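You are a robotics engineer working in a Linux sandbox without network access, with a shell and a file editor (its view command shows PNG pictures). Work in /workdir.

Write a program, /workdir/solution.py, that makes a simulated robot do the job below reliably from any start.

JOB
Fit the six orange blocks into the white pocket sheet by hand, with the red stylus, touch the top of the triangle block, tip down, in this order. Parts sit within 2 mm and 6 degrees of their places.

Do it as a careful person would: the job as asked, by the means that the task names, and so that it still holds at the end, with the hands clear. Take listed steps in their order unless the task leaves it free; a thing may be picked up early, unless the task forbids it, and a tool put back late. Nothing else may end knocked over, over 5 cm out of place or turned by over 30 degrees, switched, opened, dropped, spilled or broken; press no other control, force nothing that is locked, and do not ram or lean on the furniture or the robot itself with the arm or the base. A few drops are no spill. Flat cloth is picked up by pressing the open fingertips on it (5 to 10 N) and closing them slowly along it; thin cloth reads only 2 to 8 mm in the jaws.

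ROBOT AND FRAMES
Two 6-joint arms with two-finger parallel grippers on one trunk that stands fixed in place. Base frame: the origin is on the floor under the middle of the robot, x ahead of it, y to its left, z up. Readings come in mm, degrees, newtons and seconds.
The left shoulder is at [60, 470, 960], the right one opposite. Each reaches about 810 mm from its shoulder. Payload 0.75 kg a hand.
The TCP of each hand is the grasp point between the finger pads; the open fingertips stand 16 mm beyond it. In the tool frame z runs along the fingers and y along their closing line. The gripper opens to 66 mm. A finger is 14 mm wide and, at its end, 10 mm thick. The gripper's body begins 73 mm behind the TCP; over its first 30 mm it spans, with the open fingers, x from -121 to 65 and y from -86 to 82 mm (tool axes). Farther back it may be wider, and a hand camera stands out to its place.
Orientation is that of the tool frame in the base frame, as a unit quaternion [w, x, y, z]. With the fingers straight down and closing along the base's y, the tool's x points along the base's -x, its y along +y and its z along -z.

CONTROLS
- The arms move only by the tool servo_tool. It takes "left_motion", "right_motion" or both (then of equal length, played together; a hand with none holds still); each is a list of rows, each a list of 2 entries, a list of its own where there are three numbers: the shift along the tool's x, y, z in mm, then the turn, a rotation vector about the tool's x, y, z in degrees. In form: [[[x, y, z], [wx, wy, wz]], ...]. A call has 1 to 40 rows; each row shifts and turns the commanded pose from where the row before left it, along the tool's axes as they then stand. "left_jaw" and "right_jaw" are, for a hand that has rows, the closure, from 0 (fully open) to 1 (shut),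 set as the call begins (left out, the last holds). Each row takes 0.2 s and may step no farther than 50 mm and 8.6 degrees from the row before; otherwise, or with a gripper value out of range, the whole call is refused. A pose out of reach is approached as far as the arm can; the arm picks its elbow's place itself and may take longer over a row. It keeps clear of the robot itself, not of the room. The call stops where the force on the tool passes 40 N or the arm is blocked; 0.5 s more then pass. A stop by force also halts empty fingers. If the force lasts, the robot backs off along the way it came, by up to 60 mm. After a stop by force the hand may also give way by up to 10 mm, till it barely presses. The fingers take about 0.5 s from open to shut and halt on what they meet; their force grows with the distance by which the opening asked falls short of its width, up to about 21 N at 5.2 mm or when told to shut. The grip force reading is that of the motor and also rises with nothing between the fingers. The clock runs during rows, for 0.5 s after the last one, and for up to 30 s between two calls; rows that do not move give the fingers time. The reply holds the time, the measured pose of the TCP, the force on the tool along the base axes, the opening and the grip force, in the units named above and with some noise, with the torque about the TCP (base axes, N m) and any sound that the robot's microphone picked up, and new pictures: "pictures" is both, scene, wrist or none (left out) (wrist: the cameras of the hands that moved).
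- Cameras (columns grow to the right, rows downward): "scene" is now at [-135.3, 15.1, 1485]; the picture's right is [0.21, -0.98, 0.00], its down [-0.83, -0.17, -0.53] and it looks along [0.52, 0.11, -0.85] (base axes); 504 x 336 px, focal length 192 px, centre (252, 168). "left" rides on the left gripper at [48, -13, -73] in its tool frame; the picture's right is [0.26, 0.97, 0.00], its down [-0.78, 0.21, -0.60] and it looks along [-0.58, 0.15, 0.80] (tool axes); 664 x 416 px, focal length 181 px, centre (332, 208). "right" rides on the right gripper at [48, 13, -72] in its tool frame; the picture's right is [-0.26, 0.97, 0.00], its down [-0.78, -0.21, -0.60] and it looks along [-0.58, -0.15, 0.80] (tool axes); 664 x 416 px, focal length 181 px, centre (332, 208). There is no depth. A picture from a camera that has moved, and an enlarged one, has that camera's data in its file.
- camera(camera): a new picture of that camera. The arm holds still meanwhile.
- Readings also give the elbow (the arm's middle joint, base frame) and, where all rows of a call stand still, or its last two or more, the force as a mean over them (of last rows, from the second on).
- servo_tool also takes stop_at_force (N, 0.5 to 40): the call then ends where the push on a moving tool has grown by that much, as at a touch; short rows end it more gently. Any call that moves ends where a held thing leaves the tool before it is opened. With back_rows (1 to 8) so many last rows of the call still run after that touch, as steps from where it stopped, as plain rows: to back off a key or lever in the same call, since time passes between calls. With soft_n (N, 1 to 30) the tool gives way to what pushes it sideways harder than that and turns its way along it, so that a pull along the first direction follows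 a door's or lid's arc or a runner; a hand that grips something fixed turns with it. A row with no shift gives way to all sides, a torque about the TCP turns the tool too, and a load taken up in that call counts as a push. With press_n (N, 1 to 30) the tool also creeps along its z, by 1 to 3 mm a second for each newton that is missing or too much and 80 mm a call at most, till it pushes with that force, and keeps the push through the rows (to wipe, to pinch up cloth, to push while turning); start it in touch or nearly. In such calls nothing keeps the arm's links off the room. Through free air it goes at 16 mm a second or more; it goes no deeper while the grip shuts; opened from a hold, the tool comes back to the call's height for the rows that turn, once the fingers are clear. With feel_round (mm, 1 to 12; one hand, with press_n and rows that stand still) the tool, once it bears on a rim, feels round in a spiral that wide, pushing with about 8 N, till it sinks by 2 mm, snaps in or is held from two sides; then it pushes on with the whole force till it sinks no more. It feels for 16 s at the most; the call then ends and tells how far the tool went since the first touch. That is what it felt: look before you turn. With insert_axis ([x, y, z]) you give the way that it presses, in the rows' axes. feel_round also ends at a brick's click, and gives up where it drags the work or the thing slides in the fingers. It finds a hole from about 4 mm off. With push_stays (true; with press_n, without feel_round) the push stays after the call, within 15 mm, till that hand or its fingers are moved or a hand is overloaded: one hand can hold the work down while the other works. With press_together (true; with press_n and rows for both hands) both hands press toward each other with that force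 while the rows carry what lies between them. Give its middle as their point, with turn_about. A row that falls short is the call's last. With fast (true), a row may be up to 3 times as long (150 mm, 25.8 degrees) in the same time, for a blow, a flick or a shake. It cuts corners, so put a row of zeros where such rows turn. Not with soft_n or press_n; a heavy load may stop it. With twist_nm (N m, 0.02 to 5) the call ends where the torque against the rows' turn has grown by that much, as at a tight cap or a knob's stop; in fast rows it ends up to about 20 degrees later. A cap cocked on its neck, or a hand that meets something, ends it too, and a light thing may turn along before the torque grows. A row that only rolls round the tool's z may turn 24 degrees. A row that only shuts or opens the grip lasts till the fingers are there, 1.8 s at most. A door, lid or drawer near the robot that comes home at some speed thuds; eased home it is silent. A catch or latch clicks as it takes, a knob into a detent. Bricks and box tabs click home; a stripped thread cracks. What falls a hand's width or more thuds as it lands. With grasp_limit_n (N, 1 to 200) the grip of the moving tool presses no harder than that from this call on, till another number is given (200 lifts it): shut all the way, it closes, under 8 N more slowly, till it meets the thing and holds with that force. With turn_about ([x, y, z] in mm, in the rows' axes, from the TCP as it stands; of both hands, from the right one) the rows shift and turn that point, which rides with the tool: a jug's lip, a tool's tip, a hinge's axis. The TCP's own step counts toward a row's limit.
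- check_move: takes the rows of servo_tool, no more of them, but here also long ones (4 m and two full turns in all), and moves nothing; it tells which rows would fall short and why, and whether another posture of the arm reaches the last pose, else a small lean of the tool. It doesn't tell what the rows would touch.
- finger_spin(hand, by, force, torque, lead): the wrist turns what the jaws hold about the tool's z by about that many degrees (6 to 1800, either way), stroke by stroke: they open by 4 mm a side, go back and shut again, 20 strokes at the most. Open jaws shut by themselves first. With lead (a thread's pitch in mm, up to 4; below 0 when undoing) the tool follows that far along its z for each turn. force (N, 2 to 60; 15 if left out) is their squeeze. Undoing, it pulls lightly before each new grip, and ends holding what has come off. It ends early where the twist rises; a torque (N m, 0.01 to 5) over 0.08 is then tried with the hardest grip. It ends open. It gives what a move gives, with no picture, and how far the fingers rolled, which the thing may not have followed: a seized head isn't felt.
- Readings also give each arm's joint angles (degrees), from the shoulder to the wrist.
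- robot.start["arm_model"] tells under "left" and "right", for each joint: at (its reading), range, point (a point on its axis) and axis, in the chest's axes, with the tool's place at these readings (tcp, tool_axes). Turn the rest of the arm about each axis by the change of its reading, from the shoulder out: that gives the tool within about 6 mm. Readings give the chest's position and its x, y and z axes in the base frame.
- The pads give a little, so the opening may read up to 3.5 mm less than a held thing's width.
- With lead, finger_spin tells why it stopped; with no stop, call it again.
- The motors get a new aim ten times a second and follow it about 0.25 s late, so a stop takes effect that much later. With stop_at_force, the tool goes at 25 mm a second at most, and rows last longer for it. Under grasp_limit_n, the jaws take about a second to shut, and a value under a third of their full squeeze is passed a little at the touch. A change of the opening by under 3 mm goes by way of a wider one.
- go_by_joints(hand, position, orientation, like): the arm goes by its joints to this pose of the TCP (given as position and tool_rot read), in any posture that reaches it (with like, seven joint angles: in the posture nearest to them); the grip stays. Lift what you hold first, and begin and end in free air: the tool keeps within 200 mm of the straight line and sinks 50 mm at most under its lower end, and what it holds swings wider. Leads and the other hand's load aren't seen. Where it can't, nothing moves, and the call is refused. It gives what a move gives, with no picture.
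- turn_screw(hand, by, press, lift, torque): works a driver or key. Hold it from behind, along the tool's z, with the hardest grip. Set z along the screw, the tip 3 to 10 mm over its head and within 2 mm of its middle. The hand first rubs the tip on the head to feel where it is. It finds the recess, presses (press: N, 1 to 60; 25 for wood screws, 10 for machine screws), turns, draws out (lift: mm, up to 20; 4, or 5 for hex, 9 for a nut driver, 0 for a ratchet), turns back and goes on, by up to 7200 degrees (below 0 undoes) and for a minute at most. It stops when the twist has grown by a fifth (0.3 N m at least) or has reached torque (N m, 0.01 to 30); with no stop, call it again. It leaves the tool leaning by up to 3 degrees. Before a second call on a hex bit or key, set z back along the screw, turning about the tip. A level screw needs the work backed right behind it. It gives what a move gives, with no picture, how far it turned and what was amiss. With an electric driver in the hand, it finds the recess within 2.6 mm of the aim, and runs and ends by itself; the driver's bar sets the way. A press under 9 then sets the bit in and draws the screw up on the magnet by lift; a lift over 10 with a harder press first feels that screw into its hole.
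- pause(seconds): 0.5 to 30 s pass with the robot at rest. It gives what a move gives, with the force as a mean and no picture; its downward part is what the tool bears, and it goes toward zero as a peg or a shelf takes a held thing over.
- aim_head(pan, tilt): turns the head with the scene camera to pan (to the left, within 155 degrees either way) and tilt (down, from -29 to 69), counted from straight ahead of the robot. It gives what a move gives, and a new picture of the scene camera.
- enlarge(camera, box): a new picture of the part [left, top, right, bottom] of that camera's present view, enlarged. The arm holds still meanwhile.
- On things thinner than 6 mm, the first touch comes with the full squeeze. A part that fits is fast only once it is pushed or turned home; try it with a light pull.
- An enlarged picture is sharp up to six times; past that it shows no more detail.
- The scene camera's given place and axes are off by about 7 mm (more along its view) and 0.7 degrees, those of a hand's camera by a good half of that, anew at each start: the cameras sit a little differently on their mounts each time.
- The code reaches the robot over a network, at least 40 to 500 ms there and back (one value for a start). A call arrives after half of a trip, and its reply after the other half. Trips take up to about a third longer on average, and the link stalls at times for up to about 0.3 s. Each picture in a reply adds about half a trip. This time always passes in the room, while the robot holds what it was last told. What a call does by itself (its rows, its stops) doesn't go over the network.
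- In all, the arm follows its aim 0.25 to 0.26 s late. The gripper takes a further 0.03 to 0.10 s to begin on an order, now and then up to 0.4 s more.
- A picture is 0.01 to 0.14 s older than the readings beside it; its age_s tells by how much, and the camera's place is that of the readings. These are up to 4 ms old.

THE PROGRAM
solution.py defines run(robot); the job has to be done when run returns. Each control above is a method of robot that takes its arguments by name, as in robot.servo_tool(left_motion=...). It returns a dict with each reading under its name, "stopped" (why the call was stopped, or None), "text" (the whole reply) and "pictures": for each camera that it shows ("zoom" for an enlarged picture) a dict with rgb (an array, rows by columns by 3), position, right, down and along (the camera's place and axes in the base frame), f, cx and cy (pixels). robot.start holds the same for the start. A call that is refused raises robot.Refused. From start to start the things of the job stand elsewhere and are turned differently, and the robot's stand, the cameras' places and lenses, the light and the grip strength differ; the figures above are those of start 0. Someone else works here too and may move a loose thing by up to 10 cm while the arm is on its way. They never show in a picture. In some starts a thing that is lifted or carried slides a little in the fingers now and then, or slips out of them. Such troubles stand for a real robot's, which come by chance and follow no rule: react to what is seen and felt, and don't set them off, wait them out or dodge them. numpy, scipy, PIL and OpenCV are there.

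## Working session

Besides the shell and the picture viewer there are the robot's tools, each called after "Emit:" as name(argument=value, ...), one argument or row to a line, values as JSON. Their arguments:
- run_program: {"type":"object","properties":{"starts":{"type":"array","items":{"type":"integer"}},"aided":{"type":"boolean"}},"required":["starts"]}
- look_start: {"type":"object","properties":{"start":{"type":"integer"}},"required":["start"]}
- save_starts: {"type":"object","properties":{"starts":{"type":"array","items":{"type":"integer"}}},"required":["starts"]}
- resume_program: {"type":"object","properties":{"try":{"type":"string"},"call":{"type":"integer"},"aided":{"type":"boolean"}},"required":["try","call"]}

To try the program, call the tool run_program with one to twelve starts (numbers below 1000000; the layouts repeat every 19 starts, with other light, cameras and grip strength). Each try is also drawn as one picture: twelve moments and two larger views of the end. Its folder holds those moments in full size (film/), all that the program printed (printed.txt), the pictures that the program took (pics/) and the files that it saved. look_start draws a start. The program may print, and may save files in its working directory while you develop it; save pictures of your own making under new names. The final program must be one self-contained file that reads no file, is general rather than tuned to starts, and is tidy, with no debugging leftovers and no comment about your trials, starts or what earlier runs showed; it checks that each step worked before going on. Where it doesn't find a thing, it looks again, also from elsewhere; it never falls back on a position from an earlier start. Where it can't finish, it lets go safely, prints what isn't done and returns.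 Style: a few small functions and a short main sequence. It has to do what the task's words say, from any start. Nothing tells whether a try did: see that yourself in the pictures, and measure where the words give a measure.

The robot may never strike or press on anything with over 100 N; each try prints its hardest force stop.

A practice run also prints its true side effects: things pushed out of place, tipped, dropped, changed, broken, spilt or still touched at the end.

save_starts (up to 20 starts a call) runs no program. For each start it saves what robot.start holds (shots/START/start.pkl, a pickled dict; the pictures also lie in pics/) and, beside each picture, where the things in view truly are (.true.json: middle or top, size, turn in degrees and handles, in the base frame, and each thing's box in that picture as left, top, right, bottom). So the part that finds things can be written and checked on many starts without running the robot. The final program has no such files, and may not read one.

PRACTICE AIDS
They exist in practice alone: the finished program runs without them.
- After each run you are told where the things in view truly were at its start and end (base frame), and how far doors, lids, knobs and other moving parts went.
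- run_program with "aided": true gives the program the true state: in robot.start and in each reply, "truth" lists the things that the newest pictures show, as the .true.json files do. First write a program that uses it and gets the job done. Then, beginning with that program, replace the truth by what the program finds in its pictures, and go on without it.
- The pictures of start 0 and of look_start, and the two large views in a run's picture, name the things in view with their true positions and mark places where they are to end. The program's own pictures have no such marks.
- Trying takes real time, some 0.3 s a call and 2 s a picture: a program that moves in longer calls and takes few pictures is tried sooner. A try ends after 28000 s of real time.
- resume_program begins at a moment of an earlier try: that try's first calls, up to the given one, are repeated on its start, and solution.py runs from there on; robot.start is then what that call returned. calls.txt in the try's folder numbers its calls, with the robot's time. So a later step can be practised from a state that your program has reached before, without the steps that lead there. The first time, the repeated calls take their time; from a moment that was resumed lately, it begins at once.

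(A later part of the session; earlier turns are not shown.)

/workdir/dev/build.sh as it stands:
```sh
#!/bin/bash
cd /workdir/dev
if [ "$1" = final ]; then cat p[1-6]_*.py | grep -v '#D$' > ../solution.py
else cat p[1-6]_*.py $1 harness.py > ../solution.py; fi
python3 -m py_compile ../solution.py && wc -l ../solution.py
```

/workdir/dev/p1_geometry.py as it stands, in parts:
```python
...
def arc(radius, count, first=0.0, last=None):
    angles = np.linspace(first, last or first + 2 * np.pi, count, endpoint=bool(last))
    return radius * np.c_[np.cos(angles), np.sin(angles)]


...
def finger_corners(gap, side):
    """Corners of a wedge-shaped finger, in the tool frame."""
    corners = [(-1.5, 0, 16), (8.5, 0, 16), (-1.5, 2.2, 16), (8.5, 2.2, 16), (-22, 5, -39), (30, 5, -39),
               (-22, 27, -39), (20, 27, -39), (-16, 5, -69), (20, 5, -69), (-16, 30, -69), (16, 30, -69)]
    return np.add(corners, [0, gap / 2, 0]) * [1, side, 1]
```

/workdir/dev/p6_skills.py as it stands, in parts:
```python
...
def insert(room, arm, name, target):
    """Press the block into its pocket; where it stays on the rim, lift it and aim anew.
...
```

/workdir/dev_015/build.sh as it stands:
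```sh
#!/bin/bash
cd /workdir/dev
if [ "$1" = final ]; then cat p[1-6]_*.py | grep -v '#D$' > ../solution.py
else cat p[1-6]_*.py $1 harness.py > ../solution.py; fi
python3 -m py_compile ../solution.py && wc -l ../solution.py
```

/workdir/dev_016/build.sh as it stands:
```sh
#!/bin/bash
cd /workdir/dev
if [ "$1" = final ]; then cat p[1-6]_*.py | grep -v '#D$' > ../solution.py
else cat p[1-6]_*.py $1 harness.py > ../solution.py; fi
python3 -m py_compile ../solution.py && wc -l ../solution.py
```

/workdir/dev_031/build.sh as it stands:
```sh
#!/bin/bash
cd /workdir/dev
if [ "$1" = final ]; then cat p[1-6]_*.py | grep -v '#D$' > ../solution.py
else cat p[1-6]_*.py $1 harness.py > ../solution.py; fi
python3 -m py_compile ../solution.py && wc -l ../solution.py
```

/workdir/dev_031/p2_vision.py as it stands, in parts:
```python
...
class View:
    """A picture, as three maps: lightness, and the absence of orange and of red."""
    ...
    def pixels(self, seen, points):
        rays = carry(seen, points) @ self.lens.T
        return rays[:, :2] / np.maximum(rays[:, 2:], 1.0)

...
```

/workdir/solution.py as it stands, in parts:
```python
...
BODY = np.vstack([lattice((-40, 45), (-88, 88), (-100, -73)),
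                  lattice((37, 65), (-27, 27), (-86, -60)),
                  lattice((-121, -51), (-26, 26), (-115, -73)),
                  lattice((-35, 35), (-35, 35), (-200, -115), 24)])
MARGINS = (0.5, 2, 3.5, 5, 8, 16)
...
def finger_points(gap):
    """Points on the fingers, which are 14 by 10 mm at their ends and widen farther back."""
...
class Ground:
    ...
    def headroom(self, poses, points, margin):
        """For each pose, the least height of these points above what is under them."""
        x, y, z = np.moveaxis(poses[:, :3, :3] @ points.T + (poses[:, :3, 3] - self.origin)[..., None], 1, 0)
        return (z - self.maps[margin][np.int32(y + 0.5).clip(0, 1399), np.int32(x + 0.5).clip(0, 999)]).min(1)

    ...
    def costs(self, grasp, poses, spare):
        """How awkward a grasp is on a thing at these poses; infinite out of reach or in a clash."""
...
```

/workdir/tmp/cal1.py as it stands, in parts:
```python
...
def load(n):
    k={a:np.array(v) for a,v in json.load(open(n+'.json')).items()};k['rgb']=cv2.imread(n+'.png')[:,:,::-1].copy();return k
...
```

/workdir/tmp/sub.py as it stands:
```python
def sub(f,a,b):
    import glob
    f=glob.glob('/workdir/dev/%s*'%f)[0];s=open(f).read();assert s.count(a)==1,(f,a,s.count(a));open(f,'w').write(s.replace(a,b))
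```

```bash
cd /workdir; cat dev/p2_vision.py dev/p3_arm.py
```

```text
# ---------------------------------------------------------------- vision
# A model maps a thing's pose in the camera to points on its edges and the edges' directions.
# Edges run counter-clockwise round what is darker (or, for coloured things, round the colour).

def solid(corners, pitch=2.0):
    def model(seen):
        points = carry(seen, corners)
        hull = cv2.convexHull(np.float32(points[:, :2] / points[:, 2:] * 1000),
                              clockwise=True, returnPoints=False).ravel()
        return around(corners[hull], pitch)
    return model


def sheet_model(seen, pitch=2.5):
    """The markers, the frame, and the near rims of the pockets, which hide their walls."""
    eye = inv(seen)[:3, 3]
    parts = [around(at_height(outline, 0), pitch) for outline in MARKERS + [SHEET_WHITE[::-1]]]
    for shape in SHAPES.values():
        wall = carry(shape.pocket, at_height(grown(shape.outline, POCKET_PLAY), 0))
        points, ways = around(wall, 1.6 * pitch)
        out = np.cross(ways, [0, 0, 1])
        slope = ((eye - points) * out).sum(1) / eye[2]
        points = points + CHAMFER * np.where(slope[:, None] > 1, out, [0, 0, -1])
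        parts.append((points[slope > 0], ways[slope > 0]))
    return joined(parts)


def sheet_sketch(seen):
    """All dark outlines of the sheet, for a rough search."""
    pockets = [carry(shape.pocket, at_height(shape.outline, 0)) for shape in SHAPES.values()]
    parts = [around(ring, 3) for ring in pockets + [at_height(m, 0) for m in MARKERS]]
    parts.append(around(at_height(SHEET_WHITE[::-1], 0), 8))
    return joined(parts)


def tray_model(seen):
    return solid(np.vstack([at_height(TRAY, 0), at_height(TRAY, TRAY_RIM)]), 5)(seen)


def stand_model(seen):
    """The foot and the tube. They are shiny, so either side of an edge may be the darker."""
    foot, ways = solid(rings((STAND_RADIUS, -STAND_FLOOR), (STAND_RADIUS, -0.5)), 4)(seen)
    sight = (inv(seen)[:3, 3] - foot)[:, :2]
    passed = foot[:, :2] + sight * (-(foot[:, :2] * sight).sum(1) / (sight ** 2).sum(1)).clip(0)[:, None]
    shown = norm(passed, axis=1) > TUBE_RADIUS + 1.5
    tube, sides = solid(rings((TUBE_RADIUS, 0), (TUBE_RADIUS, TUBE_HEIGHT)), 3)(seen)
    steep = abs(sides[:, 2]) > 0.5
    return joined([(foot[shown], ways[shown]), (tube[steep], sides[steep]),
                   around(rings((TUBE_RADIUS, TUBE_HEIGHT - 0.3)), 2),
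                   around(rings((BORE_RADIUS, TUBE_HEIGHT)), 2)])


def fingers_model(gap):
    """The outlines of the two fingertips, in a frame between the tips."""
    starts = np.array([[-15.8, 3, -30], [-5, 0, 0], [5, 2.2, 0]]) + [0, gap / 2, 0]
    ends = np.array([[-5, 0, 0], [5, 0, 0], [10, 13, -25]]) + [0, gap / 2, 0]
    mirror = [1, -1, 1]
    edges = along(np.vstack([ends, starts * mirror]), np.vstack([starts, ends * mirror]), 1.2)
    return lambda seen: edges


def matte(colour, brightest):
    """From 0 to -100: how fully each pixel is covered by a coloured thing, lit or in shade."""
    core = cv2.dilate(np.float32(colour > 0.26 * (brightest + 25)), np.ones((3, 3)))
    core = cv2.erode(core, np.ones((7, 7)))
    total, weight = (cv2.GaussianBlur(image, (0, 0), 1.5) for image in (colour.clip(0) * core, core))
    return -100 * np.maximum(core, (colour * (weight + 0.002) / (total + 0.2)).clip(0, 1))


class View:
    """A picture, as three maps: lightness, and the absence of orange and of red."""

    def __init__(self, picture):
        rgb = picture["rgb"].astype(np.float32)
        grey = rgb.mean(2)
        pale = (np.ptp(rgb, axis=2) < 0.3 * grey) & (grey > 60) & (rgb.max(2) < 250)
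        white = np.median(rgb[pale], 0) if pale.sum() > 500 else np.ones(3, np.float32)
        red, green, blue = np.moveaxis(rgb * white.mean() / white, 2, 0)
        self.light = 130 * np.log(grey + 60)
        self.orange = matte(np.minimum(red - blue, 5 * np.minimum(green - blue, red - green)), red)
        self.red = matte(red - green - 2 * (green - blue).clip(0), red)
        self.hidden = np.zeros(grey.shape, np.uint8)
        self.size = np.array(grey.shape[::-1])
        self.lens = np.array([[picture["f"], 0, picture["cx"] - 0.5],
                              [0, picture["f"], picture["cy"] - 0.5], [0, 0, 1]])
        axes = np.c_[picture["right"], picture["down"], picture["along"]]
        self.pose = frame(picture["position"], Rotation.from_matrix(axes).as_rotvec())

    def pixels(self, seen, points):
        rays = carry(seen, points) @ self.lens.T
        return rays[:, :2] / np.maximum(rays[:, 2:], 1.0)

    def pixel_span(self, seen, length):
        return length * self.lens[0, 0] / norm(seen[:3, 3])

    def on_plane(self, pixels, height):
        rays = np.c_[pixels, np.ones(len(pixels))] @ inv(self.lens).T @ self.pose[:3, :3].T
        eye = self.pose[:3, 3]
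        return eye + rays * (height - eye[2]) / np.minimum(rays[:, 2:], -1e-3)

    def hide(self, pose, corners, margin=0.01):
        """Mask what a convex solid in the room covers, and a margin (an angle) round it."""
        hull = cv2.convexHull(np.int32(self.pixels(inv(self.pose) @ pose, corners).clip(-9000, 9000)))
        cv2.fillConvexPoly(self.hidden, hull, 1)
        cv2.polylines(self.hidden, [hull], True, 1, int(2 * margin * self.lens[0, 0] + 1))

    def hide_colour(self, image):
        self.hidden |= cv2.dilate(np.uint8(image < -25), np.ones((7, 7)))

    def shows(self, pixels):
        inside = ((pixels > 3) & (pixels < self.size - 4)).all(1)
        column, row = np.round(pixels).clip(0, self.size - 1).astype(int).T
        return inside & (self.hidden[row, column] == 0)


def scan(view, image, model, guesses, span, cell):
    """Slide each guess about in its own plane; give (contrast, pose) of each, the best first."""
    results = []
    for seen in guesses:
        points, ways = model(seen)
        eye = inv(seen)[:3, 3]
        out = np.cross(points - eye, ways)
        out *= 1.3 * cell / norm(out, axis=1)[:, None]
        probes = np.vstack([points + out, points - out])
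        probes = (eye + (probes - eye) * eye[2] / (eye[2] - probes[:, 2:]))[:, :2] / cell
        low = np.floor(probes.min(0))
        column, row = np.round(probes - low).astype(int).T
        kernel = np.zeros((row.max() + 1, column.max() + 1), np.float32)
        np.add.at(kernel, (row, column), np.repeat([1, -1], len(points)) / len(points))
        cells = int(span / cell)
        grid = np.array([[cell, 0, (low[0] - cells) * cell], [0, cell, (low[1] - cells) * cell], [0, 0, 1]])
        plan = cv2.warpPerspective(image, view.lens @ seen[:3, [0, 1, 3]] @ grid,
                                   (kernel.shape[1] + 2 * cells, kernel.shape[0] + 2 * cells),
                                   flags=cv2.INTER_LINEAR | cv2.WARP_INVERSE_MAP)
        _, score, _, best = cv2.minMaxLoc(cv2.matchTemplate(plan, kernel, cv2.TM_CCORR))
        results.append((score, seen @ flat(*(np.array(best) - cells) * cell, 0)))
    return sorted(results, key=lambda result: -result[0])


def relief(view, width):
    """Lightness relative to the surroundings, between -1 and 1, and 0 where hidden."""
    clear = np.float32(view.hidden == 0)
    near = cv2.GaussianBlur(view.light * clear, (0, 0), width)
    near /= cv2.GaussianBlur(clear, (0, 0), width) + 1e-3
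    return np.tanh((view.light - near) / 25) * clear


def shown_edges(view, model, seen):
    """The model's points that the view shows, their pixels, outward directions, and pixels to the mm."""
    points, ways = model(seen)
    pixels = view.pixels(seen, points)
    across = (view.pixels(seen, points + 0.01 * ways) - pixels)[:, ::-1] * [-100, 100]
    scale, keep = norm(across, axis=1) + 1e-9, view.shows(pixels)
    return points[keep], pixels[keep], (across / scale[:, None])[keep], scale[keep]


def nearest_edges(image, pixels, across, reach, signed=True):
    """The offset of the image's steepest rise (unsigned: or fall) on each line; whether it is an edge."""
    offsets = np.arange(-reach - 2, reach + 2.01, 0.5)
    lines = pixels[:, None] + offsets[:, None] * across[:, None]
    values = map_coordinates(image, [lines[..., 1], lines[..., 0]], order=1, mode="nearest")
    rise = 2 * gaussian_filter1d(values, 1.8, axis=1, order=1, mode="nearest")
    rise = rise if signed else 2 * abs(rise)
    peak = rise[:, 4:-4].argmax(1) + 4
    before, top, after = (rise[np.arange(len(peak)), peak + k] for k in (-1, 0, 1))
    offset = offsets[peak] + 0.25 * (before - after) / np.minimum(before - 2 * top + after, -1e-6)
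    return offset, (top >= before) & (top >= after) & (top > 6)


# A fit: the share of the model's edges that were met, its pose in the camera, and the covariance.
Fit = namedtuple("Fit", "share seen cov")


def best_of(fits):
    return max(fits, key=lambda result: result.share)


def fit(view, image, model, expected, cov, start=None, reach=5.0, signed=True):
    """Move a pose, expected with the given covariance, till the model meets the image's edges."""
    seen = expected if start is None else start
    prior = inv(cov)
    for radius in np.geomspace(max(reach, 2.0), 2.0, 5):
        points, pixels, across, scale = shown_edges(view, model, seen)
        if len(points) < 15:
            return Fit(0.0, expected, cov)
        offset, found = nearest_edges(image, pixels, across, radius, signed)
        goal, weight = (pixels * across).sum(1) + offset, np.minimum(scale / 1.5, 1)
        for _ in range(3):
            miss = (view.pixels(seen, points) * across).sum(1) - goal
            x, y, z = carry(seen, points).T
            pull = np.c_[across, -(across[:, 0] * x + across[:, 1] * y) / z] @ seen[:3, :3]
            pull *= view.lens[0, 0] / z[:, None]
            slopes = np.c_[pull, np.cross(points, pull)]
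            weighted = slopes.T * found * weight / (1 + (3 * miss / radius) ** 2) ** 2
            information = weighted @ slopes + prior
            change = weighted @ miss + prior @ twist(inv(expected) @ seen)
            seen = seen @ step(-np.linalg.solve(information, change))
    return Fit(np.average(found & (abs(miss) < 0.9), weights=weight), seen, inv(information))


def fit_solid(view, image, corners, starts, reaches):
    """The best fit of a coloured solid. It keeps its lean, unless another fits clearly better."""
    model = solid(corners)
    steady, tilted = (best_of(fit(view, image, model, start, spread(4, 4, 2, tilt, tilt, 8), reach=reach)
                              for start in starts for reach in reaches) for tilt in (0.3, 6))
    return tilted if tilted.share > steady.share + 0.1 else steady


def blobs(view, image, height):
    """Middles and radii of the coloured patches, on a plane at the given height."""
    count, labels = cv2.connectedComponents(np.uint8(image < -35))
    for label in range(1, count):
        pixels = np.argwhere(labels == label)[:, ::-1]
        if len(pixels) >= 6:
            points = view.on_plane(pixels, height)
            middle = (points.min(0) + points.max(0)) / 2
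            yield middle, norm(points - middle, axis=1).max()


def match(view, image, corners, guesses, span):
    """The best fit of a coloured solid near the guessed poses: its share and its pose in the room."""
    seen = [inv(view.pose) @ guess for guess in guesses]
    starts = [start for _, start in scan(view, image, solid(corners), seen, span, 1.2)[:3]]
    best = fit_solid(view, image, corners, starts, [view.pixel_span(seen[0], 3)])
    return best.share, view.pose @ best.seen


def search(view, image, model, pose, span, signed=True):
    """Like match, for a round thing that may be seen from the side."""
    shifts = lattice((-span, span), (-span, span), (0, 0), 4)
    starts = [inv(view.pose) @ frame(shift) @ pose for shift in shifts]
    tilt = 0.5 if upright(pose) else 4
    best = best_of(fit(view, image, model, start, spread(4, 4, 2, tilt, tilt, 0.01),
                       reach=view.pixel_span(start, 2), signed=signed) for start in starts)
    return best.share, view.pose @ best.seen


def enlarged(robot, camera, pose, points):
    """A picture enlarged round the given points, for a camera with this pose."""
    whole = robot.start["pictures"][camera]
    size = np.array(whole["rgb"].shape[1::-1])
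    seen = carry(inv(pose), points)
    pixels = seen[:, :2] / np.maximum(seen[:, 2:], 5) * whole["f"] + [whole["cx"], whole["cy"]]
    low, high = pixels.min(0).clip(0, size), pixels.max(0).clip(0, size)
    half = size / 2 * np.clip(((high - low) / size).max(), 1 / 6, 1)
    centre = np.clip((low + high) / 2, half, size - half)
    box = np.round(np.r_[centre - half, centre + half]).astype(int).tolist()
    return robot.enlarge(camera=camera, box=box)["pictures"]["zoom"]


# ---------------------------------------------------------------- the arms
# Joints: shoulder turn, upper arm's lean, elbow's bend, forearm roll, wrist bend, wrist roll.

UPPER_ARM, FOREARM, HAND = 305.9, 300.0, 199.7
LOWEST_JOINTS = np.array([-120, -60, 17, -120, 10, -165]) * DEG
HIGHEST_JOINTS = np.array([120, 80, 160, 120, 104, 165]) * DEG
FULL_GAP = 66.0
# Deviations of the errors in an arm's readings: joints, shoulder, and the camera's mount.
ERRORS_AT_FIRST = np.r_[np.array([2, 1.5, 1.5, 4, 3, 4]) * DEG, [12] * 3, [4] * 3, [0.4 * DEG] * 3]
ERRORS_PER_MOVE = np.r_[[0.2 * DEG] * 6, [1.2] * 3, [0] * 6]


def tool_pose(joints):
    """The tool's pose from the shoulder."""
    turn, upper, elbow, roll, bend, spin = joints
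    return (flat(0, 0, 0, turn) @ about_y(upper) @ frame((0, 0, UPPER_ARM), (0, elbow, 0))
            @ flat(0, 0, FOREARM, roll) @ about_y(bend) @ flat(0, 0, HAND, spin))


def joints_for(poses):
    """The joints for poses from the shoulder; out of reach, the nearest with a bent elbow."""
    x, y, z = (poses[..., :3, 3] - HAND * poses[..., :3, 2]).T
    cosine = (x * x + y * y + z * z - UPPER_ARM ** 2 - FOREARM ** 2) / (2 * UPPER_ARM * FOREARM)
    turn, elbow = np.arctan2(y, x), np.arccos(np.clip(cosine, -1, np.cos(12 * DEG)))
    upper = (np.arctan2(np.hypot(x, y), z)
             - np.arctan2(FOREARM * np.sin(elbow), UPPER_ARM + FOREARM * np.cos(elbow)))
    forearm = Rotation.from_euler("ZY", np.transpose([turn, upper + elbow]))
    rest = (forearm.inv().as_matrix() @ poses[..., :3, :3]).T
    return np.transpose([turn, upper, elbow, np.arctan2(rest[2, 1], rest[2, 0]),
                         np.arccos(rest[2, 2].clip(-1, 1)), np.arctan2(rest[1, 2], -rest[0, 2])])


def between(first, last, share):
    """Joints on the straight way between two postures; the wrist roll keeps inside its range."""
    start, end = tool_pose(first), tool_pose(last)
    axis = start[:3, 2] + share * (end[:3, 2] - start[:3, 2])
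    pose = frame(start[:3, 3] + share * (end[:3, 3] - start[:3, 3]))
    pose[:3, 2] = axis / norm(axis)
    return np.r_[joints_for(pose)[:5], first[5] + share * (last[5] - first[5])]


def route(first, last, pace):
    """Joints for the rows between two postures, each row at most so many mm and 6 degrees."""
    poses = [tool_pose(between(first, last, share)) for share in np.linspace(0, 1, 11)]
    steps = np.array([twist(inv(a) @ b) for a, b in zip(poses, poses[1:])])
    count = 10 * max(norm(steps[:, :3], axis=1).max() / pace, norm(steps[:, 3:], axis=1).max() / (6 * DEG))
    return [between(first, last, share) for share in np.linspace(0, 1, int(count) + 2)[1:]]


def lead(joints, sense):
    """How far the motors must aim beyond these joints, turning in the given senses (-1 to 1)."""
    reach = UPPER_ARM * np.sin(joints[1]) + FOREARM * np.sin(joints[1] + joints[2])
    sag = np.array([0, 0.33 - 0.0034 * reach, -0.42, 0, 0, 0])
    friction = np.array([0.25, 0.0017 * reach, 0.5, 0.17, 0.17, 0.27])
    return (sag + friction * sense) * DEG


def rows_between(first, last):
    """Rows of servo_tool from one aim to another, split where one would be too long."""
    six = twist(inv(tool_pose(first)) @ tool_pose(last))
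    if norm(six[:3]) < 45 and norm(six[3:]) < 8 * DEG:
        return [[six[:3].tolist(), (six[3:] / DEG).tolist()]]
    return rows_between(first, (first + last) / 2) + rows_between((first + last) / 2, last)


def pointing(tilt):
    """A tool that points down, tilted toward +x; its camera is on the -x side."""
    return about_y(np.pi - tilt)


class Arm:
    """An arm with its camera. The errors of its readings are tracked by a Kalman filter."""

    def __init__(self, robot, side):
        self.robot, self.side = robot, side
        start = robot.start
        self.shoulder = np.add(start["chest position"], start["arm_model"][side]["point"][1])
        self.errors = np.zeros(15)
        self.cov = np.diag(ERRORS_AT_FIRST ** 2)
        self.note(start)
        self.mount = inv(frame(self.shoulder) @ tool_pose(self.joints)) @ View(start["pictures"][side]).pose
        self.wanted = self.aim = self.sense = self.bias = self.origin = None
        self.hold(None)

    def note(self, reply):
        turn = Rotation.from_quat(np.roll(reply[self.side + "_tool_rot"], -1)).as_rotvec()
        self.joints = joints_for(frame(reply[self.side + "_position"] - self.shoulder, turn))
        self.gap, self.angles = reply[self.side + "_finger_gap"], list(reply[self.side + "_joint angles"])

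    def tool(self, joints=None, errors=None):
        joints = self.joints if joints is None else joints
        errors = self.errors if errors is None else errors
        return frame(self.shoulder + errors[6:9]) @ tool_pose(joints + errors[:6])

    def eye(self, errors=None):
        """The camera's pose in the tool frame."""
        return self.mount @ step((self.errors if errors is None else errors)[9:])

    def hold(self, pose, corners=None):
        """Note the pose in the tool frame of what the fingers hold, or that they hold nothing."""
        self.in_view = None if pose is None else inv(self.eye()) @ pose
        self.load = np.zeros((0, 3)) if pose is None else carry(pose, corners)

    def held(self):
        return self.eye() @ self.in_view

    def posture(self, poses):
        return joints_for(frame(-self.shoulder - self.errors[6:9]) @ poses) - self.errors[:6]

    def reaches(self, poses, slack=0.0):
        joints = self.posture(poses)
        return ((joints > LOWEST_JOINTS - slack) & (joints < HIGHEST_JOINTS + slack)).all(-1)

    def anchor(self):
        """Make the commanded pose known: the rows that follow only say how it changes."""
        pose = frame(self.shoulder) @ tool_pose(self.joints + lead(self.joints, 0))
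        self.wanted, self.aim = self.joints, self.joints + lead(self.joints, 0)
        self.sense, self.bias = np.zeros(6), np.zeros(6)
        self.note(self.robot.go_by_joints(
            hand=self.side, position=pose[:3, 3].tolist(), like=self.angles,
            orientation=np.roll(Rotation.from_matrix(pose[:3, :3]).as_quat(), 1).tolist()))

    def follow(self, way, **options):
        """Lead the joints through a series of postures, making up for their sag and friction."""
        rows, before = [], self.joints
        for joints in way:
            self.sense = (self.sense + (joints - self.wanted) / (0.02 * DEG)).clip(-1, 1)
            aim = joints + lead(joints, self.sense) + self.bias
            rows += rows_between(self.aim, aim)
            self.wanted, self.aim = joints, aim
        for first in range(0, len(rows), 40):
            reply = self.robot.servo_tool(**{self.side + "_motion": rows[first:first + 40]}, **options)
            self.note(reply)
            if reply["stopped"]:
                break
        moved = min(1.0, abs(self.joints - before).max() / (20 * DEG))
        self.bias *= 1 - moved
        self.cov += (0.05 + moved) * np.diag(ERRORS_PER_MOVE ** 2)
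        if reply["stopped"] or abs(self.wanted - self.joints).max() > 5 * DEG:
            log("LAG", (self.wanted - self.joints) / DEG, self.joints / DEG)  #D
            self.anchor()
            raise Trouble(f"the {self.side} arm fell short: {reply['stopped'] or 'out of reach'}")

    def move(self, goal, pace=30.0):
        """Go straight to a pose, by so many mm a row."""
        self.follow(route(self.wanted, self.posture(goal), pace))

    def approach(self, goal):
        """Come down to a pose with each joint turning as it will on the way further down.
        Friction then holds the joints back alike each time, so the rest can be learnt."""
        above, there = self.posture(raised(goal, 5)), self.posture(goal)
        back = above - 0.4 * DEG * np.where(there < above - 0.02 * DEG, -1, 1)
        way = [*route(self.wanted, (back + above) / 2, 20), back, above, *route(above, there, 2.5)]
        self.follow([*way, there, there])
        self.bias = (self.bias + 0.7 * (there - self.joints)).clip(-1.5 * DEG, 1.5 * DEG)

    def miss(self, goal):
        """How far the fingertips are from their place: sideways (with the turn), and in height."""
        tips = PAD_END + at_height(rectangle(30, 30), 0)
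        off = carry(self.tool(), tips) - carry(goal, tips)
        return norm(off[:, :2], axis=1).max(), abs(off[:, 2].mean())

    def settle(self, goal, within):
        """Approach a pose a few times, till the fingertips rest within so many mm of their place."""
        if not self.reaches(goal, 2 * DEG):
            raise Trouble(f"the {self.side} arm does not reach there")
        for extra in (0, 0, 0.2, 0.4, 0.6):
            self.approach(goal)
            sideways, height = self.miss(goal)
            log("   settle %.2f %.2f" % (sideways, height), (self.posture(goal) - self.joints) / DEG)  #D
            if sideways < within + extra and height < within + extra + 0.5:
                return
        if max(sideways, height) > within + 5:
            self.anchor()
            raise Trouble(f"the {self.side} arm does not get to its place")

    def sink(self, goal):
        """Go slowly to a pose just below, and come to rest."""
        there = self.posture(goal)
        self.follow([*route(self.wanted, there, 3.5), there, there])

    def grip(self, gap):
        self.sense[:3] *= 0.4
        self.follow([self.wanted] * 4, **{self.side + "_jaw": float(np.clip(1 - gap / FULL_GAP, 0, 1))})

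    def look(self, points=None):
        """A picture from the hand, enlarged round the given points, with the fingers masked."""
        if points is None:
            picture = self.robot.camera(camera=self.side)["pictures"][self.side]
        else:
            picture = enlarged(self.robot, self.side, self.tool() @ self.eye(), points)
        view = View(picture)
        self.joints = joints_for(frame(-self.shoulder) @ view.pose @ inv(self.mount))
        view.pose = self.tool() @ self.eye()
        for side in (-1, 1):
            view.hide(self.tool(), finger_corners(self.gap, side), 1 * DEG)
        return view

    def calibrate(self, view, model, seen_with, starts, enough):
        """Fit a thing whose pose in the camera depends on the errors, and learn them from it."""
        expected = seen_with(self.errors)
        slopes = np.transpose([twist(inv(expected) @ seen_with(self.errors + 1e-4 * unit)) * 1e4
                               for unit in np.eye(15)])
        cov = slopes @ self.cov @ slopes.T + spread(0.02, 0.02, 0.02, 0.01, 0.01, 0.01)
        fits = [fit(view, view.light, model, expected, cov, start, 7) for start in starts]
        result = best_of(fits)
        before = self.tool()  #D
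        if result.share >= enough:
            gain = self.cov @ slopes.T @ inv(cov)
            self.errors += gain @ twist(inv(expected) @ result.seen)
            self.cov -= gain @ (cov - result.cov) @ gain.T
        log("  calib %s share %.2f" % (self.side, result.share), np.array([r.share for r in fits]), self.tool()[:3, 3] - before[:3, 3], twist(self.tool() @ inv(before))[3:] / DEG)  #D
        draw(view, model, result.seen, "cal")  #D
        return result.share >= enough
```

```bash
cd /workdir; cat dev/p4_survey.py; cat tmp/t2.py; cat dev/mk_drop.sh; cat tmp/st.py; cat tmp/sub.py
```

```text
# ---------------------------------------------------------------- the room

def close_views(camera, spots):
    """Pair each spot with an enlarged picture that shows it."""
    views = []
    for middle, radius in spots:
        points = ball(middle, radius + 12)
        shown = [view for view in views if view.shows(view.pixels(inv(view.pose), points)).all()]
        if not shown:
            nearby = [ball(other, size + 15) for other, size in spots if norm(other - middle) < 150]
            views.append(camera.look(np.vstack(nearby)))
        yield (shown or views[-1:])[0], middle, radius


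class Room:
    """Where things are, as the head camera sees them, and how far the job has got."""

    def __init__(self, robot, arms):
        self.robot, self.arms = robot, arms
        self.sheet = self.case = self.tray = self.stand = self.stylus = None
        self.head, self.mount = np.eye(4), np.eye(4)
        self.loose, self.seated, self.strays = {}, set(), []
        self.touched, self.attempts = False, []

    @property
    def table(self):
        return self.sheet[2, 3] - SHEET_HEIGHT

    def support(self, point):
        """The height of what a thing would lie on at this point."""
        for pose, outline, height in ((self.sheet, SHEET, SHEET_HEIGHT), (self.tray, TRAY, TRAY_FLOOR)):
            if pose is not None and outside(outline, carry(inv(pose), [point]))[0] < 0:
                return self.table + height
        return self.table

    def pocket(self, name):
        """The pose of a block that sits in its pocket."""
        return raised(self.sheet @ SHAPES[name].pocket, -POCKET_DEPTH)

    def blocks(self):
        return {**self.loose, **{name: self.pocket(name) for name in self.seated}}

    def missing(self):
        return [name for name in SHAPES if name not in self.blocks()]

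    def vacant(self, point):
        return all(norm((point - pose[:3, 3])[:2]) > 18 for pose in self.blocks().values())

    def all_seen(self):
        return not self.missing() and self.stylus is not None

    def undone(self):
        """The steps of the job that are left."""
        steps = [f"fit the {name} block" for name in SHAPES if name not in self.seated]
        steps += [] if self.touched else ["touch the triangle block"]
        return steps + ([] if upright(self.stylus) else ["put the stylus into its stand"])

    def within_reach(self, point):
        """Whether this point is near an arm, on the open part of the table."""
        return (point[0] > 100 and min(norm((point - arm.shoulder)[:2]) for arm in self.arms) < 800
                and all(outside(outline, carry(inv(self.case), [point]))[0] > -5 for outline, _ in KEEP_OUT))

    def overview(self, pan, tilt):
        view = View(self.robot.aim_head(pan=pan, tilt=tilt)["pictures"]["scene"])
        self.head, view.pose = view.pose, view.pose @ self.mount
        return view

    def look(self, points):
        """A picture from the head, enlarged round the given points."""
        view = View(enlarged(self.robot, "scene", self.head @ self.mount, points))
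        view.pose = view.pose @ self.mount
        return view

    def sheet_guesses(self, whole):
        if self.sheet is not None:
            yield self.sheet
        height = USUAL_TABLE_HEIGHT + SHEET_HEIGHT if self.sheet is None else self.sheet[2, 3]
        guesses = [inv(whole.pose) @ flat(420, 0, height, yaw * DEG) for yaw in range(0, 360, 6)]
        for _, seen in scan(whole, relief(whole, 4), sheet_sketch, guesses, 450, 3.5)[:4]:
            yield whole.pose @ seen

    def sheet_views(self):
        """A whole and an enlarged picture that show the sheet, and its pose in the camera."""
        for pan, tilt in ((0, 55), (20, 50), (-20, 60)):
            whole = self.overview(pan, tilt)
            for guess in self.sheet_guesses(whole):
                view = self.look(carry(guess, at_height(grown(SHEET, 25), 0)))
                view.hide_colour(view.orange)
                guesses = [inv(view.pose) @ guess @ flat(0, 0, 0, yaw * DEG) for yaw in range(-4, 5, 2)]
                start = scan(view, relief(view, 12), sheet_sketch, guesses, 20, 1.5)[0][1]
                cov = spread(30, 30, 30, 3, 3, 5) if self.sheet is None else spread(9, 9, 0.01, 0.01, 0.01, 5)
                result = fit(view, view.light, sheet_model, start, cov, reach=6)
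                log("sheet share %.2f" % result.share)  #D
                view.hidden[:] = 0
                if result.share > 0.6:
                    return whole, view, result.seen
        raise Trouble("the pocket sheet is not in view")

    def find_sheet(self):
        """Find the sheet and the blocks in it. That it lies level corrects the camera's axes."""
        whole, view, seen = self.sheet_views()
        if self.sheet is None:
            error = np.cross((view.pose @ seen)[:3, 2], [0, 0, 1])
            self.mount = frame(turn=view.pose[:3, :3].T @ error)
            view.pose, whole.pose = view.pose @ self.mount, whole.pose @ self.mount
            self.case = levelled(view.pose @ seen)
        self.sheet = levelled(view.pose @ seen)
        self.seated = {name for name in SHAPES if self.sits(view, name)}
        return whole

    def sits(self, view, name):
        """Whether this block has the outline that it has when it sits flat in its pocket."""
        seen = inv(view.pose) @ self.pocket(name)
        model = solid(block_corners(name, POCKET_DEPTH - CHAMFER - POCKET_PLAY))
        _, pixels, across, _ = shown_edges(view, model, seen)
        scale = view.lens[0, 0] / seen[2, 3]
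        offset, found = nearest_edges(view.orange, pixels, across, np.ceil(4 * scale))
        if found.sum() < max(15, 0.65 * len(found)):
            return False
        dent, bulge = np.percentile(offset[found] / scale, [10, 96])
        log("  sits? %s found %.2f dent %.2f bulge %.2f" % (name, found.mean(), dent, bulge))  #D
        return dent > -1.8 and bulge < 1.3

    def find_tray(self, whole):
        guesses = [inv(whole.pose) @ flat(420, 0, self.table, yaw * DEG) for yaw in range(0, 180, 4)]
        contrast, seen = scan(whole, relief(whole, 4), tray_model, guesses, 400, 3.5)[0]
        result = fit(whole, whole.light, tray_model, seen, spread(9, 9, 0.01, 0.01, 0.01, 5), reach=2)
        self.tray = whole.pose @ result.seen if contrast > 0.95 else None
        log("  tray %.2f" % contrast, (whole.pose @ result.seen)[:3, 3])  #D

    def hide_blocks(self, view):
        for name, pose in self.blocks().items():
            view.hide(pose, block_corners(name), 5 / norm((pose - view.pose)[:3, 3]))

    def unknown_orange(self, view):
        """Middles and radii of the orange patches in reach that may be missing blocks."""
        self.hide_blocks(view)
        patches = blobs(view, cv2.blur(view.orange * (view.hidden == 0), (3, 3)), self.table + 12)
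        return [(middle, radius) for middle, radius in patches
                if self.missing() and 8 < radius < 130 and self.within_reach(middle) and self.vacant(middle)]

    def match_block(self, view, middle, radius, name):
        self.hide_blocks(view)
        guesses = [flat(*middle[:2], self.support(middle), yaw * DEG)
                   for yaw in range(0, 360 // SHAPES[name].folds, 8)]
        return match(view, view.orange, block_corners(name), guesses, max(8, radius - 12))

    def find_blocks(self, camera, whole):
        """Look for the missing blocks; a second round tells apart those that lie close together."""
        for _ in range(2):
            matches = [(*self.match_block(*spot, name), name)
                       for spot in close_views(camera, self.unknown_orange(whole)) for name in self.missing()]
            for share, pose, name in sorted(matches, key=lambda found: -found[0]):
                if share > 0.55 and name in self.missing() and self.vacant(pose[:3, 3]):
                    self.loose[name] = levelled(pose)
                    log("  %s %.2f" % (name, share), pose[:3, 3], "yaw %.1f lean %.1f" % (heading(pose) / DEG, lean(pose) / DEG), "next", max([m[0] for m in matches if m[2] != name and norm((m[1] - pose)[:2, 3]) < 18], default=0).__round__(2))  #D

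    def match_lying(self, view, middle, radius):
        """The share and pose of a stylus that lies on this line of sight, either way round."""
        low = view.on_plane(view.pixels(inv(view.pose), [middle]), self.table + 10)[0]
        guesses = [flat(*low[:2], self.support(low), yaw * DEG) for yaw in range(0, 360, 6)]
        _, base = match(view, view.red, carry(LYING, stylus_corners()), guesses, radius)
        ground, found = Ground(self, tallest=35), []
        for pose in (base @ LYING, base @ flat(0, 0, 0, np.pi) @ LYING):
            for span in (8, 4):
                share, pose = search(view, view.red, solid(stylus_corners()), ground.resting(pose), span)
            log("  lying %.2f" % share, pose[:3, 3], pose[:3, 2])  #D
            found.append((share, ground.resting(pose)))
        return max(found, key=lambda result: result[0])

    def find_stylus(self, camera, whole):
        """Look for the stylus where its stand was seen, and at all that is red."""
        spots = [] if self.stand is None else [(raised(self.stand, 67)[:3, 3], 45)]
        spots += [(middle, max(radius, 45)) for middle, radius in blobs(whole, whole.red, self.table + 75)
                  if self.within_reach(middle) and radius > 12]
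        best = 0.45
        for view, middle, radius in close_views(camera, spots):
            guess = flat(*middle[:2], self.table + STAND_FLOOR)
            found = [match(view, view.red, stylus_corners(True), [guess], radius)]
            if found[0][0] < 0.85 and self.stand is not None:
                found.append(self.match_lying(view, middle, radius))
            share, pose = max(found, key=lambda result: result[0])
            log("  stylus %.2f" % share, pose[:3, 3], pose[:3, 2])  #D
            draw(view, solid(stylus_corners(upright(pose))), inv(view.pose) @ pose, "sty")  #D
            if share > best and self.within_reach(carry(pose, [0, 0, STYLUS_LENGTH / 2])):
                best, self.stylus = share, pose
            if best > 0.7 and upright(self.stylus):
                break
        if upright(self.stylus):
            self.stand = self.stylus = levelled(self.stylus)

    def find_things(self, camera, whole):
        self.find_blocks(camera, whole)
        if self.stylus is None:
            self.find_stylus(camera, whole)

    def survey(self):
        """Find everything anew with the head camera."""
        whole = self.find_sheet()
        self.touched &= len(self.seated) == len(SHAPES)
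        self.loose, self.stylus = {}, None
        self.find_tray(whole)
        self.find_things(self, whole)
        self.strays = self.unknown_orange(whole)
        if self.strays: log("  strays", self.strays)  #D
        log("survey: sheet", self.sheet[:3, 3], "%.2f" % (heading(self.sheet) / DEG), "seated", sorted(self.seated), "loose", sorted(self.loose))  #D
import pickle,time,json,sys
sys.path.insert(0,'/workdir');import solution as S;from solution import *
S.log=lambda *a:None
def anchor(self):self.wanted=self.aim=self.joints
Arm.anchor=anchor
def truth(s):
    T={}
    for c in ['scene','left','right']:
        for t in json.load(open(f'/workdir/shots/{s}/pics/000_{c}.true.json'))['things']:T[t['name']]=t
    return T
def mkroom(s):
    class Rb:
        start=pickle.load(open(f'/workdir/shots/{s}/start.pkl','rb'))
    T=truth(s);rb=Rb();arms=[Arm(rb,h) for h in('left','right')];room=Room(rb,arms)
    room.case=room.sheet=flat(*T['pocket sheet']['centre'][:2],762,-np.pi/2)
    t=T.get('block tray',dict(centre=[307,-82],yaw=-88));room.tray=flat(*t['centre'][:2],750,t['yaw']*DEG)
    room.stylus=room.stand=flat(*T.get('red stylus',T.get('stylus stand'))['centre'][:2],758)
    room.loose={n:flat(*T[n+' block']['centre'][:2],T[n+' block']['foot_top_z'][0],T[n+' block']['yaw']*DEG) for n in SHAPES}
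    return room
def play(room):
    out=[]
    for it in range(16):
        try:p=plan(room)
        except Trouble:out.append('STUCK '+' '.join(room.loose));break
        out.append('%s:%s%d%s(%.0f)'%(p.name[:3],p.grasp.arm.side[0],round(np.arccos(-p.grasp.pose[2,2])/DEG),'>' if p.relayed else '',p.cost))
        room.attempts.append(Attempt(p.name,p.grasp.arm,room.loose.get(p.name,room.stylus)@p.grasp.pose))
        if p.name=='stylus':
            if not p.relayed:break
            room.stylus=p.target
        elif p.relayed:room.loose[p.name]=p.target
        else:room.seated.add(p.name);del room.loose[p.name]
    return out
if __name__=='__main__':
  for s in map(int,sys.argv[1:]):
    room=mkroom(s);t0=time.time();mn=min(p[0,3] for p in room.loose.values())
    print(s,'sx %d min %d'%(room.sheet[0,3],mn),' '.join(play(room)),'%.0fs'%(time.time()-t0),flush=True)
#!/bin/bash
# mk_drop.sh SEED 'python list of drops' [file]
cd /workdir/dev; (echo; echo "SEED, DROPS = $1, $2"; cat ${3:-t_drop.py}) > t_tmp.py; ./build.sh t_tmp.py
import sys,glob,re
for d in sorted(glob.glob('/workdir/runs/%s*'%sys.argv[1])):
    print(d.split('/')[-1],end=': ');out=''
    for l in open(d+'/log.txt'):
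        if 'PLAN' in l:w=l.split();out+=' |%s %s%s'%(w[2][:4],w[3][0],w[7])
        m=re.search(r'pressed (\S+) \[ *(\S+) +(\S+) +(\S+)',l)
        if m and m[1]!='3':out+=' (%.1f %.1f %.1f)'%tuple(map(float,m.groups()[1:]))
        if 'TROUBLE' in l:out+=' !'+l.split()[0]+' '.join(l.split()[2:9])
        if 'LOOKOUT' in l:out+=' LOOK'
    print(out)
def sub(f,a,b):
    import glob
    f=glob.glob('/workdir/dev/%s*'%f)[0];s=open(f).read();assert s.count(a)==1,(f,a,s.count(a));open(f,'w').write(s.replace(a,b))
```

```bash
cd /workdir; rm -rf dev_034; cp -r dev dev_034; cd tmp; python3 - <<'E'
from sub import sub
sub('p5','''def finger_points(gap):
    """Points on the fingers, which are 14 by 10 mm at their ends and widen farther back."""
    layers = []
    for back in (0, 4, 8, 13, 19, 26, 34, 44, 55, 70, 85):
        taper = min(back, 55)
        xs = np.linspace(min(-7, -3.5 - 0.36 * taper), 7 + 0.48 * taper, 4)
        ys = gap / 2 + np.linspace(0, max(10, 4 + 0.43 * taper), 3)
''','''def finger_points(gap, spare=0):
    """Points that the fingers pass between this gap and one that is wider by the spare.
    They are 14 by 10 mm at their ends and widen farther back."""
    layers = []
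    for back in (0, 4, 8, 13, 19, 26, 34, 44, 55, 70, 85):
        taper = min(back, 55)
        xs = np.linspace(min(-7, -3.5 - 0.36 * taper), 7 + 0.48 * taper, 4)
        ys = gap / 2 + np.linspace(0, spare / 2 + max(10, 4 + 0.43 * taper), 4)
''')
sub('p5','''            tools, fingers = tools[fine], finger_points(grasp.width + spare)
            clashes = np.array([self.headroom(tools, fingers, margin) < 0.7 for margin in MARGINS[:4]])
''','''            tools, fingers = tools[fine], finger_points(grasp.width, spare)
            headrooms = np.array([self.headroom(tools, fingers, margin) for margin in MARGINS[:4]])
            tight = 0.6 * (2.5 - headrooms).clip(0, 2.5).sum(0)
''')
sub('p5','''            blocked = clashes[0] | (self.headroom(tools, BODY, 8) < 8)
            costs[fine] = np.where(blocked, np.inf, grasp.cost + awkward + 1.5 * clashes.sum(0))
''','''            blocked = (headrooms[0] < 0.7) | (self.headroom(tools, BODY, 8) < 8)
            costs[fine] = np.where(blocked, np.inf, grasp.cost + awkward + tight)
''')
E
cd ..; cp solution.py tmp/sol_034.py; grep -h "gripped gap" runs/03[14]*/log.txt | awk '{printf "%.1f\n",$4-$6}' | sort -n | uniq -c | tr '\n' ';'
```

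```text
      1 -35.3;      2 -1.7;      4 -1.6;     19 -1.5;     25 -1.4;     31 -1.3;     35 -1.2;     26 -1.1;     21 -1.0;     11 -0.9;      7 -0.8;      3 -0.7;      3 -0.5;      1 -0.2;      1 1.9;
```

```bash
cd /workdir/tmp; cat g.py; cat m.py; cat ../dev/harness.py; cat ../dev/t_drop.py
```

```text
import sys,pickle,cv2,glob,numpy as np
# g.py RUN cols width calls...  -> raw pictures montage
run=glob.glob('/workdir/runs/%s*'%sys.argv[1])[0];start,calls=pickle.load(open(run+'/calls.pkl','rb'))
cols,w=int(sys.argv[2]),int(sys.argv[3]);ims=[]
for n in sys.argv[4:]:
    p=list(calls[int(n)-1][2]['pictures'].values())[0];im=cv2.imdecode(p['rgb'],1)[...,::-1]
    im=np.ascontiguousarray(cv2.resize(im,(w,int(w*.63)),interpolation=cv2.INTER_CUBIC));cv2.putText(im,n,(4,14),0,.5,(0,255,255),1);ims.append(im)
while len(ims)%cols:ims.append(ims[0]*0)
cv2.imwrite('/workdir/tmp/a.png',np.vstack([np.hstack(ims[i:i+cols]) for i in range(0,len(ims),cols)]))
import sys,cv2,numpy as np,glob
# montage: m.py cols width files...
cols,w=int(sys.argv[1]),int(sys.argv[2]);ims=[]
for f in sys.argv[3:]:
    f=f if '/' in f else sorted(glob.glob('/workdir/tmp/draw/%s*png'%f))[-1]
    im=cv2.imread(f);im=cv2.resize(im,(w,int(w*.63)),interpolation=cv2.INTER_AREA);cv2.putText(im,f.split('/')[-1][:14],(4,14),0,.45,(0,255,255),1);ims.append(im)
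while len(ims)%cols:ims.append(ims[0]*0)
cv2.imwrite('/workdir/tmp/a.png',np.vstack([np.hstack(ims[i:i+cols]) for i in range(0,len(ims),cols)]))
# development only: logging, recording and drawing
import pickle as _pk, time as _time, os as _os
np.set_printoptions(precision=2, suppress=True, linewidth=200)
_calls = []
DRAW = False
def log(*a):
    if DRAW: print("[%d]" % len(_calls), *a)
    else:
        with open("log.txt", "a") as f: print("[%d]" % len(_calls), *a, file=f)
def draw(view, model, seen, tag):
    if not DRAW: return
    _pk.dump((len(_calls), seen, view.pose, view.hidden), open("/workdir/tmp/draw/%03d_%s.pkl" % (len(_calls), tag), "wb"))
    im = np.uint8(np.clip(np.exp(view.light / 130) - 60, 0, 255))
    im = np.dstack([im, im, np.uint8(np.clip(im - view.orange * .5 - view.red, 0, 255))])
    im[view.hidden > 0, 0] = np.maximum(im[view.hidden > 0, 0], 90)
    im = cv2.resize(im, None, fx=2, fy=2, interpolation=cv2.INTER_CUBIC)
    for u in view.pixels(seen, model(seen)[0]).clip(-999, 9999): cv2.circle(im, tuple(np.int32((u * 2 + .5) * 8)), 10, (0, 255, 0), -1, cv2.LINE_AA, 3)
    cv2.imwrite("/workdir/tmp/draw/%03d_%s.png" % (len(_calls), tag), im)
class _Recorder:
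    def __init__(s, robot):
        s._r = robot; s.start = robot.start; s.Refused = robot.Refused; s.truth = None
        if s.start["time_s"] > 1 and not getattr(robot, "replay", False) is True:
            base = _pk.load(open("/workdir/runs/017_start2/calls.pkl", "rb"))[0]
            s.start = {"arm_model": base["arm_model"], **s.start, **robot.pause(seconds=0.5)}
            s.start["pictures"] = {c: robot.camera(camera=c)["pictures"][c] for c in ("scene", "left", "right")}
        global _start; _start = s.start
    def __getattr__(s, name):
        def call(**k):
            r = getattr(s._r, name)(**k)
            if r.get("truth"): s.truth = r["truth"]
            rec = dict(r); rec["pictures"] = {c: {**p, "rgb": cv2.imencode(".png", p["rgb"])[1]} for c, p in r.get("pictures", {}).items()}
            _calls.append((name, k, rec))
            if r.get("stopped"): log("STOPPED", r["stopped"])
            return r
        return call
_run = run
def run(robot):
    t = _time.time()
    try: _run(_Recorder(robot))
    finally:
        print("real time %.0f s, calls %d, pictures %d" % (_time.time() - t, len(_calls), sum(len(c[2]["pictures"]) for c in _calls)))
        if not getattr(robot, "replay", False) is True: _pk.dump((_start, _calls), open("calls.pkl", "wb"))

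# practice only: let the stylus fall now and then, to try the recovery
_touch, _put_back = touch, put_back
_rng = np.random.default_rng(SEED)
def _fall(room, arm):
    arm.grip(40); room.robot.pause(seconds=3)
    arm.hold(None)
    raise Trouble("let fall for practice")
def touch(room, arm, target):
    kind = DROPS.pop(0) if DROPS else None
    if kind == "over":
        bring(room, arm, "stylus", target, 25)
        arm.settle(flat(*_rng.normal(size=2) * 3, _rng.uniform(8, 22)) @ target @ inv(arm.held()), 3)
        _fall(room, arm)
    if kind == "way":
        arm.move(arm.tool(between(arm.joints, arm.posture(raised(target, 50) @ inv(arm.held())), _rng.uniform(.25, .8))))
        _fall(room, arm)
    if kind == "tray":
        _, there = easiest(Ground(room, "stylus"), _grasp[0], turned(room.tray @ flat(*_rng.normal(size=2) * 10, 8), 60))
        a = _rng.uniform(0, 6.28)
        bring(room, arm, "stylus", there @ frame(turn=(.15 * np.cos(a), .15 * np.sin(a), 0)), 6)
        _fall(room, arm)
    _touch(room, arm, target)
def put_back(room, arm, pose):
    _put_back(room, arm, pose)
    if DROPS: room.touched = False
_use, _grasp = use_stylus, [None]
def use_stylus(room, grasp, target):
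    _grasp[0] = grasp
    _use(room, grasp, target)
```

```bash
cd /workdir/tmp; python3 - <<'E'
from sub import sub
sub('p6','if not -6 < arm.gap - grasp.width < 3:','if not -6 < arm.gap - grasp.width < 1:')
E
cd ..; dev/build.sh; cd tmp; python3 g.py 034_start47 2 664 118 202; grep -n -B3 -A3 "TROUBLE" ../runs/034_start47/log.txt | cut -c1-160 | head -40
```

```text
1487 ../solution.py
65-[68]   from [405.39 -45.96 743.01] [0. 0. 1.] [ 2.23  1.5  25.82]
66-[68] PLAN semicircle left cost 5.3 tilt 8 [497.1   76.39 745.21] 
67-[71]   see semicircle 0.16 [ -5.16 -19.12   5.99] [-0.   -0.   15.13]
68:[71] TROUBLE the semicircle block is not where it was seen
69-[77] sheet share 0.93
70-[77]   sits? pentagon found 1.00 dent -0.54 bulge 0.25
71-[77]   tray 1.16 [433.94 -94.76 739.21]
--
189-[198]   held diamond 0.90 gap 28.2 [-0.66 -0.09  0.86  0.07  0.13  1.74]
190-[202]   calib left share 0.52 [0.52 0.48 0.5 ] [0. 0. 0.] [-0. -0. -0.]
191-[203]   calib left share 0.54 [0.54 0.53 0.53] [0. 0. 0.] [ 0. -0. -0.]
192:[203] TROUBLE the sheet is not where it was seen
193-[207]    settle 3.24 5.00 [ 0.11 -0.13 -0.59 -0.05  0.12 -0.15]
194-[208]    settle 0.98 0.31 [ 0.08 -0.    0.08 -0.02 -0.12  0.32]
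195-[209]   pressed 1 [-0.1  -0.53  1.91 -0.01  0.03  0.09]
--
242-[255]   sunk [-0.76  0.12 -0.43]
243-[256]   gripped gap 25.2 of 26.3 [ 0.05 -1.06  1.5 ]
244-[257]   held diamond 0.54 gap 25.2 [-0.14 -0.19  2.97  0.09  0.1   3.36]
245:[257] TROUBLE the diamond is not in the fingers
246-[260]    settle 2.89 4.11 [ 0.03 -0.05 -0.56 -0.17  0.05 -0.26]
247-[261]    settle 1.70 2.47 [ 0.01 -0.02  0.46  0.02 -0.16  0.33]
248-[262]   pressed 1 [ 0.92  0.82 -0.44  0.27 -0.21 -0.28]
--
293-[310]    settle 1.53 1.41 [ 0.21 -0.16  0.01 -0.32 -0.23  0.02]
294-[311]   calib left share 0.65 [0.65 0.65 0.65] [0. 0. 0.] [ 0.  0. -0.]
295-[312]   calib left share 0.65 [0.65 0.65 0.65] [0. 0. 0.] [-0. -0. -0.]
296:[312] TROUBLE the sheet is not where it was seen
297-[316]    settle 3.95 4.27 [ 0.18 -0.04 -0.68 -0.04  0.02  0.16]
298-[317]    settle 1.07 1.42 [-0.08 -0.02  0.31  0.09 -0.18 -0.17]
299-[318]   pressed 1 [-0.51 -1.45  0.15  0.04  0.25  0.16]
```

View /workdir/tmp/a.png

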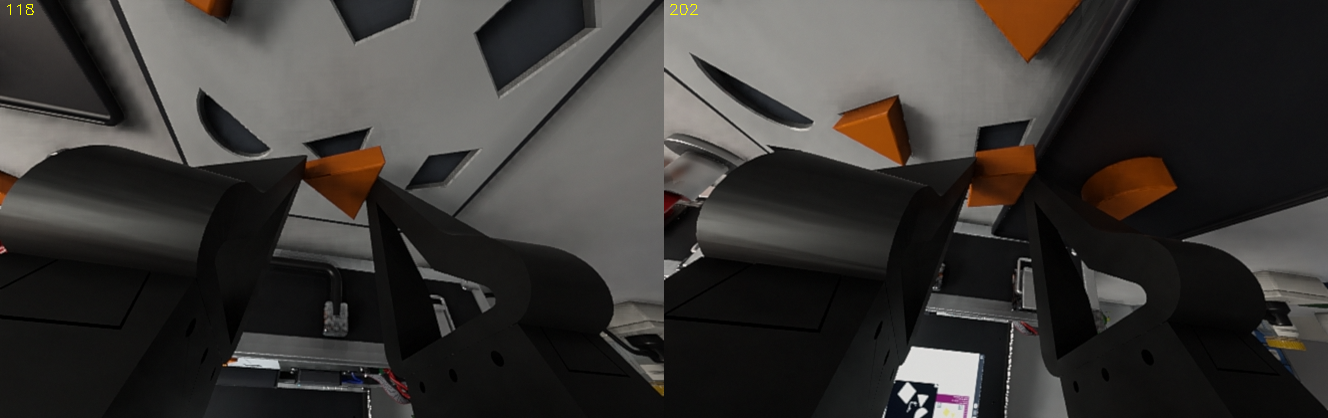

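```bash
cd /workdir/tmp; cat > k1.py <<'E'
import sys,pickle,glob
sys.path.insert(0,'/workdir');import solution as S;from solution import *
ways,looks=pickle.load(open('ways_034_start47.pkl','rb'))
start,calls=pickle.load(open('/workdir/runs/034_start47/calls.pkl','rb'))
def get(n):
    p=dict(list(calls[n-1][2]['pictures'].values())[0]);p['rgb']=cv2.imdecode(p['rgb'],1)
    v=View(p);v.pose,tool,gap,side=looks[n];return v,tool,gap,side,p
def boss(gap,side,c,z,r,x0,x1):
    return np.array([(x,side*(gap/2+c+a),z+b) for x in(x0,x1) for a,b in arc(r,16)])
if __name__=='__main__':
    par=list(map(float,sys.argv[1:6]));ims=[]
    whole=[n for n in looks if list(calls[n-1][2]['pictures'].values())[0]['f']<200]
    print([(n,looks[n][3][0],looks[n][2]) for n in whole])
    for n in map(int,sys.argv[6:]):
        v,tool,gap,side,p=get(n);im=np.ascontiguousarray((255*(p['rgb'][...,::-1]/255)**.6).astype(np.uint8))
        for s in(-1,1):
            for pts,col in((finger_corners(gap,s),(0,255,0)),(boss(gap,s,*par),(0,255,255))):
                cv2.polylines(im,[cv2.convexHull(np.int32(v.pixels(inv(v.pose)@tool,pts).clip(-9000,9000)))],True,col,1)
        ims.append(im)
    cv2.imwrite('a.png',np.vstack([np.hstack(ims[i:i+2]) for i in range(0,len(ims),2)]))
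E
python3 k1.py 32 -52 15 -20 22 118 202
```

```text
[(118, 'l', 34.0), (121, 'l', 34.0), (202, 'l', 28.1), (203, 'l', 28.1)]
```

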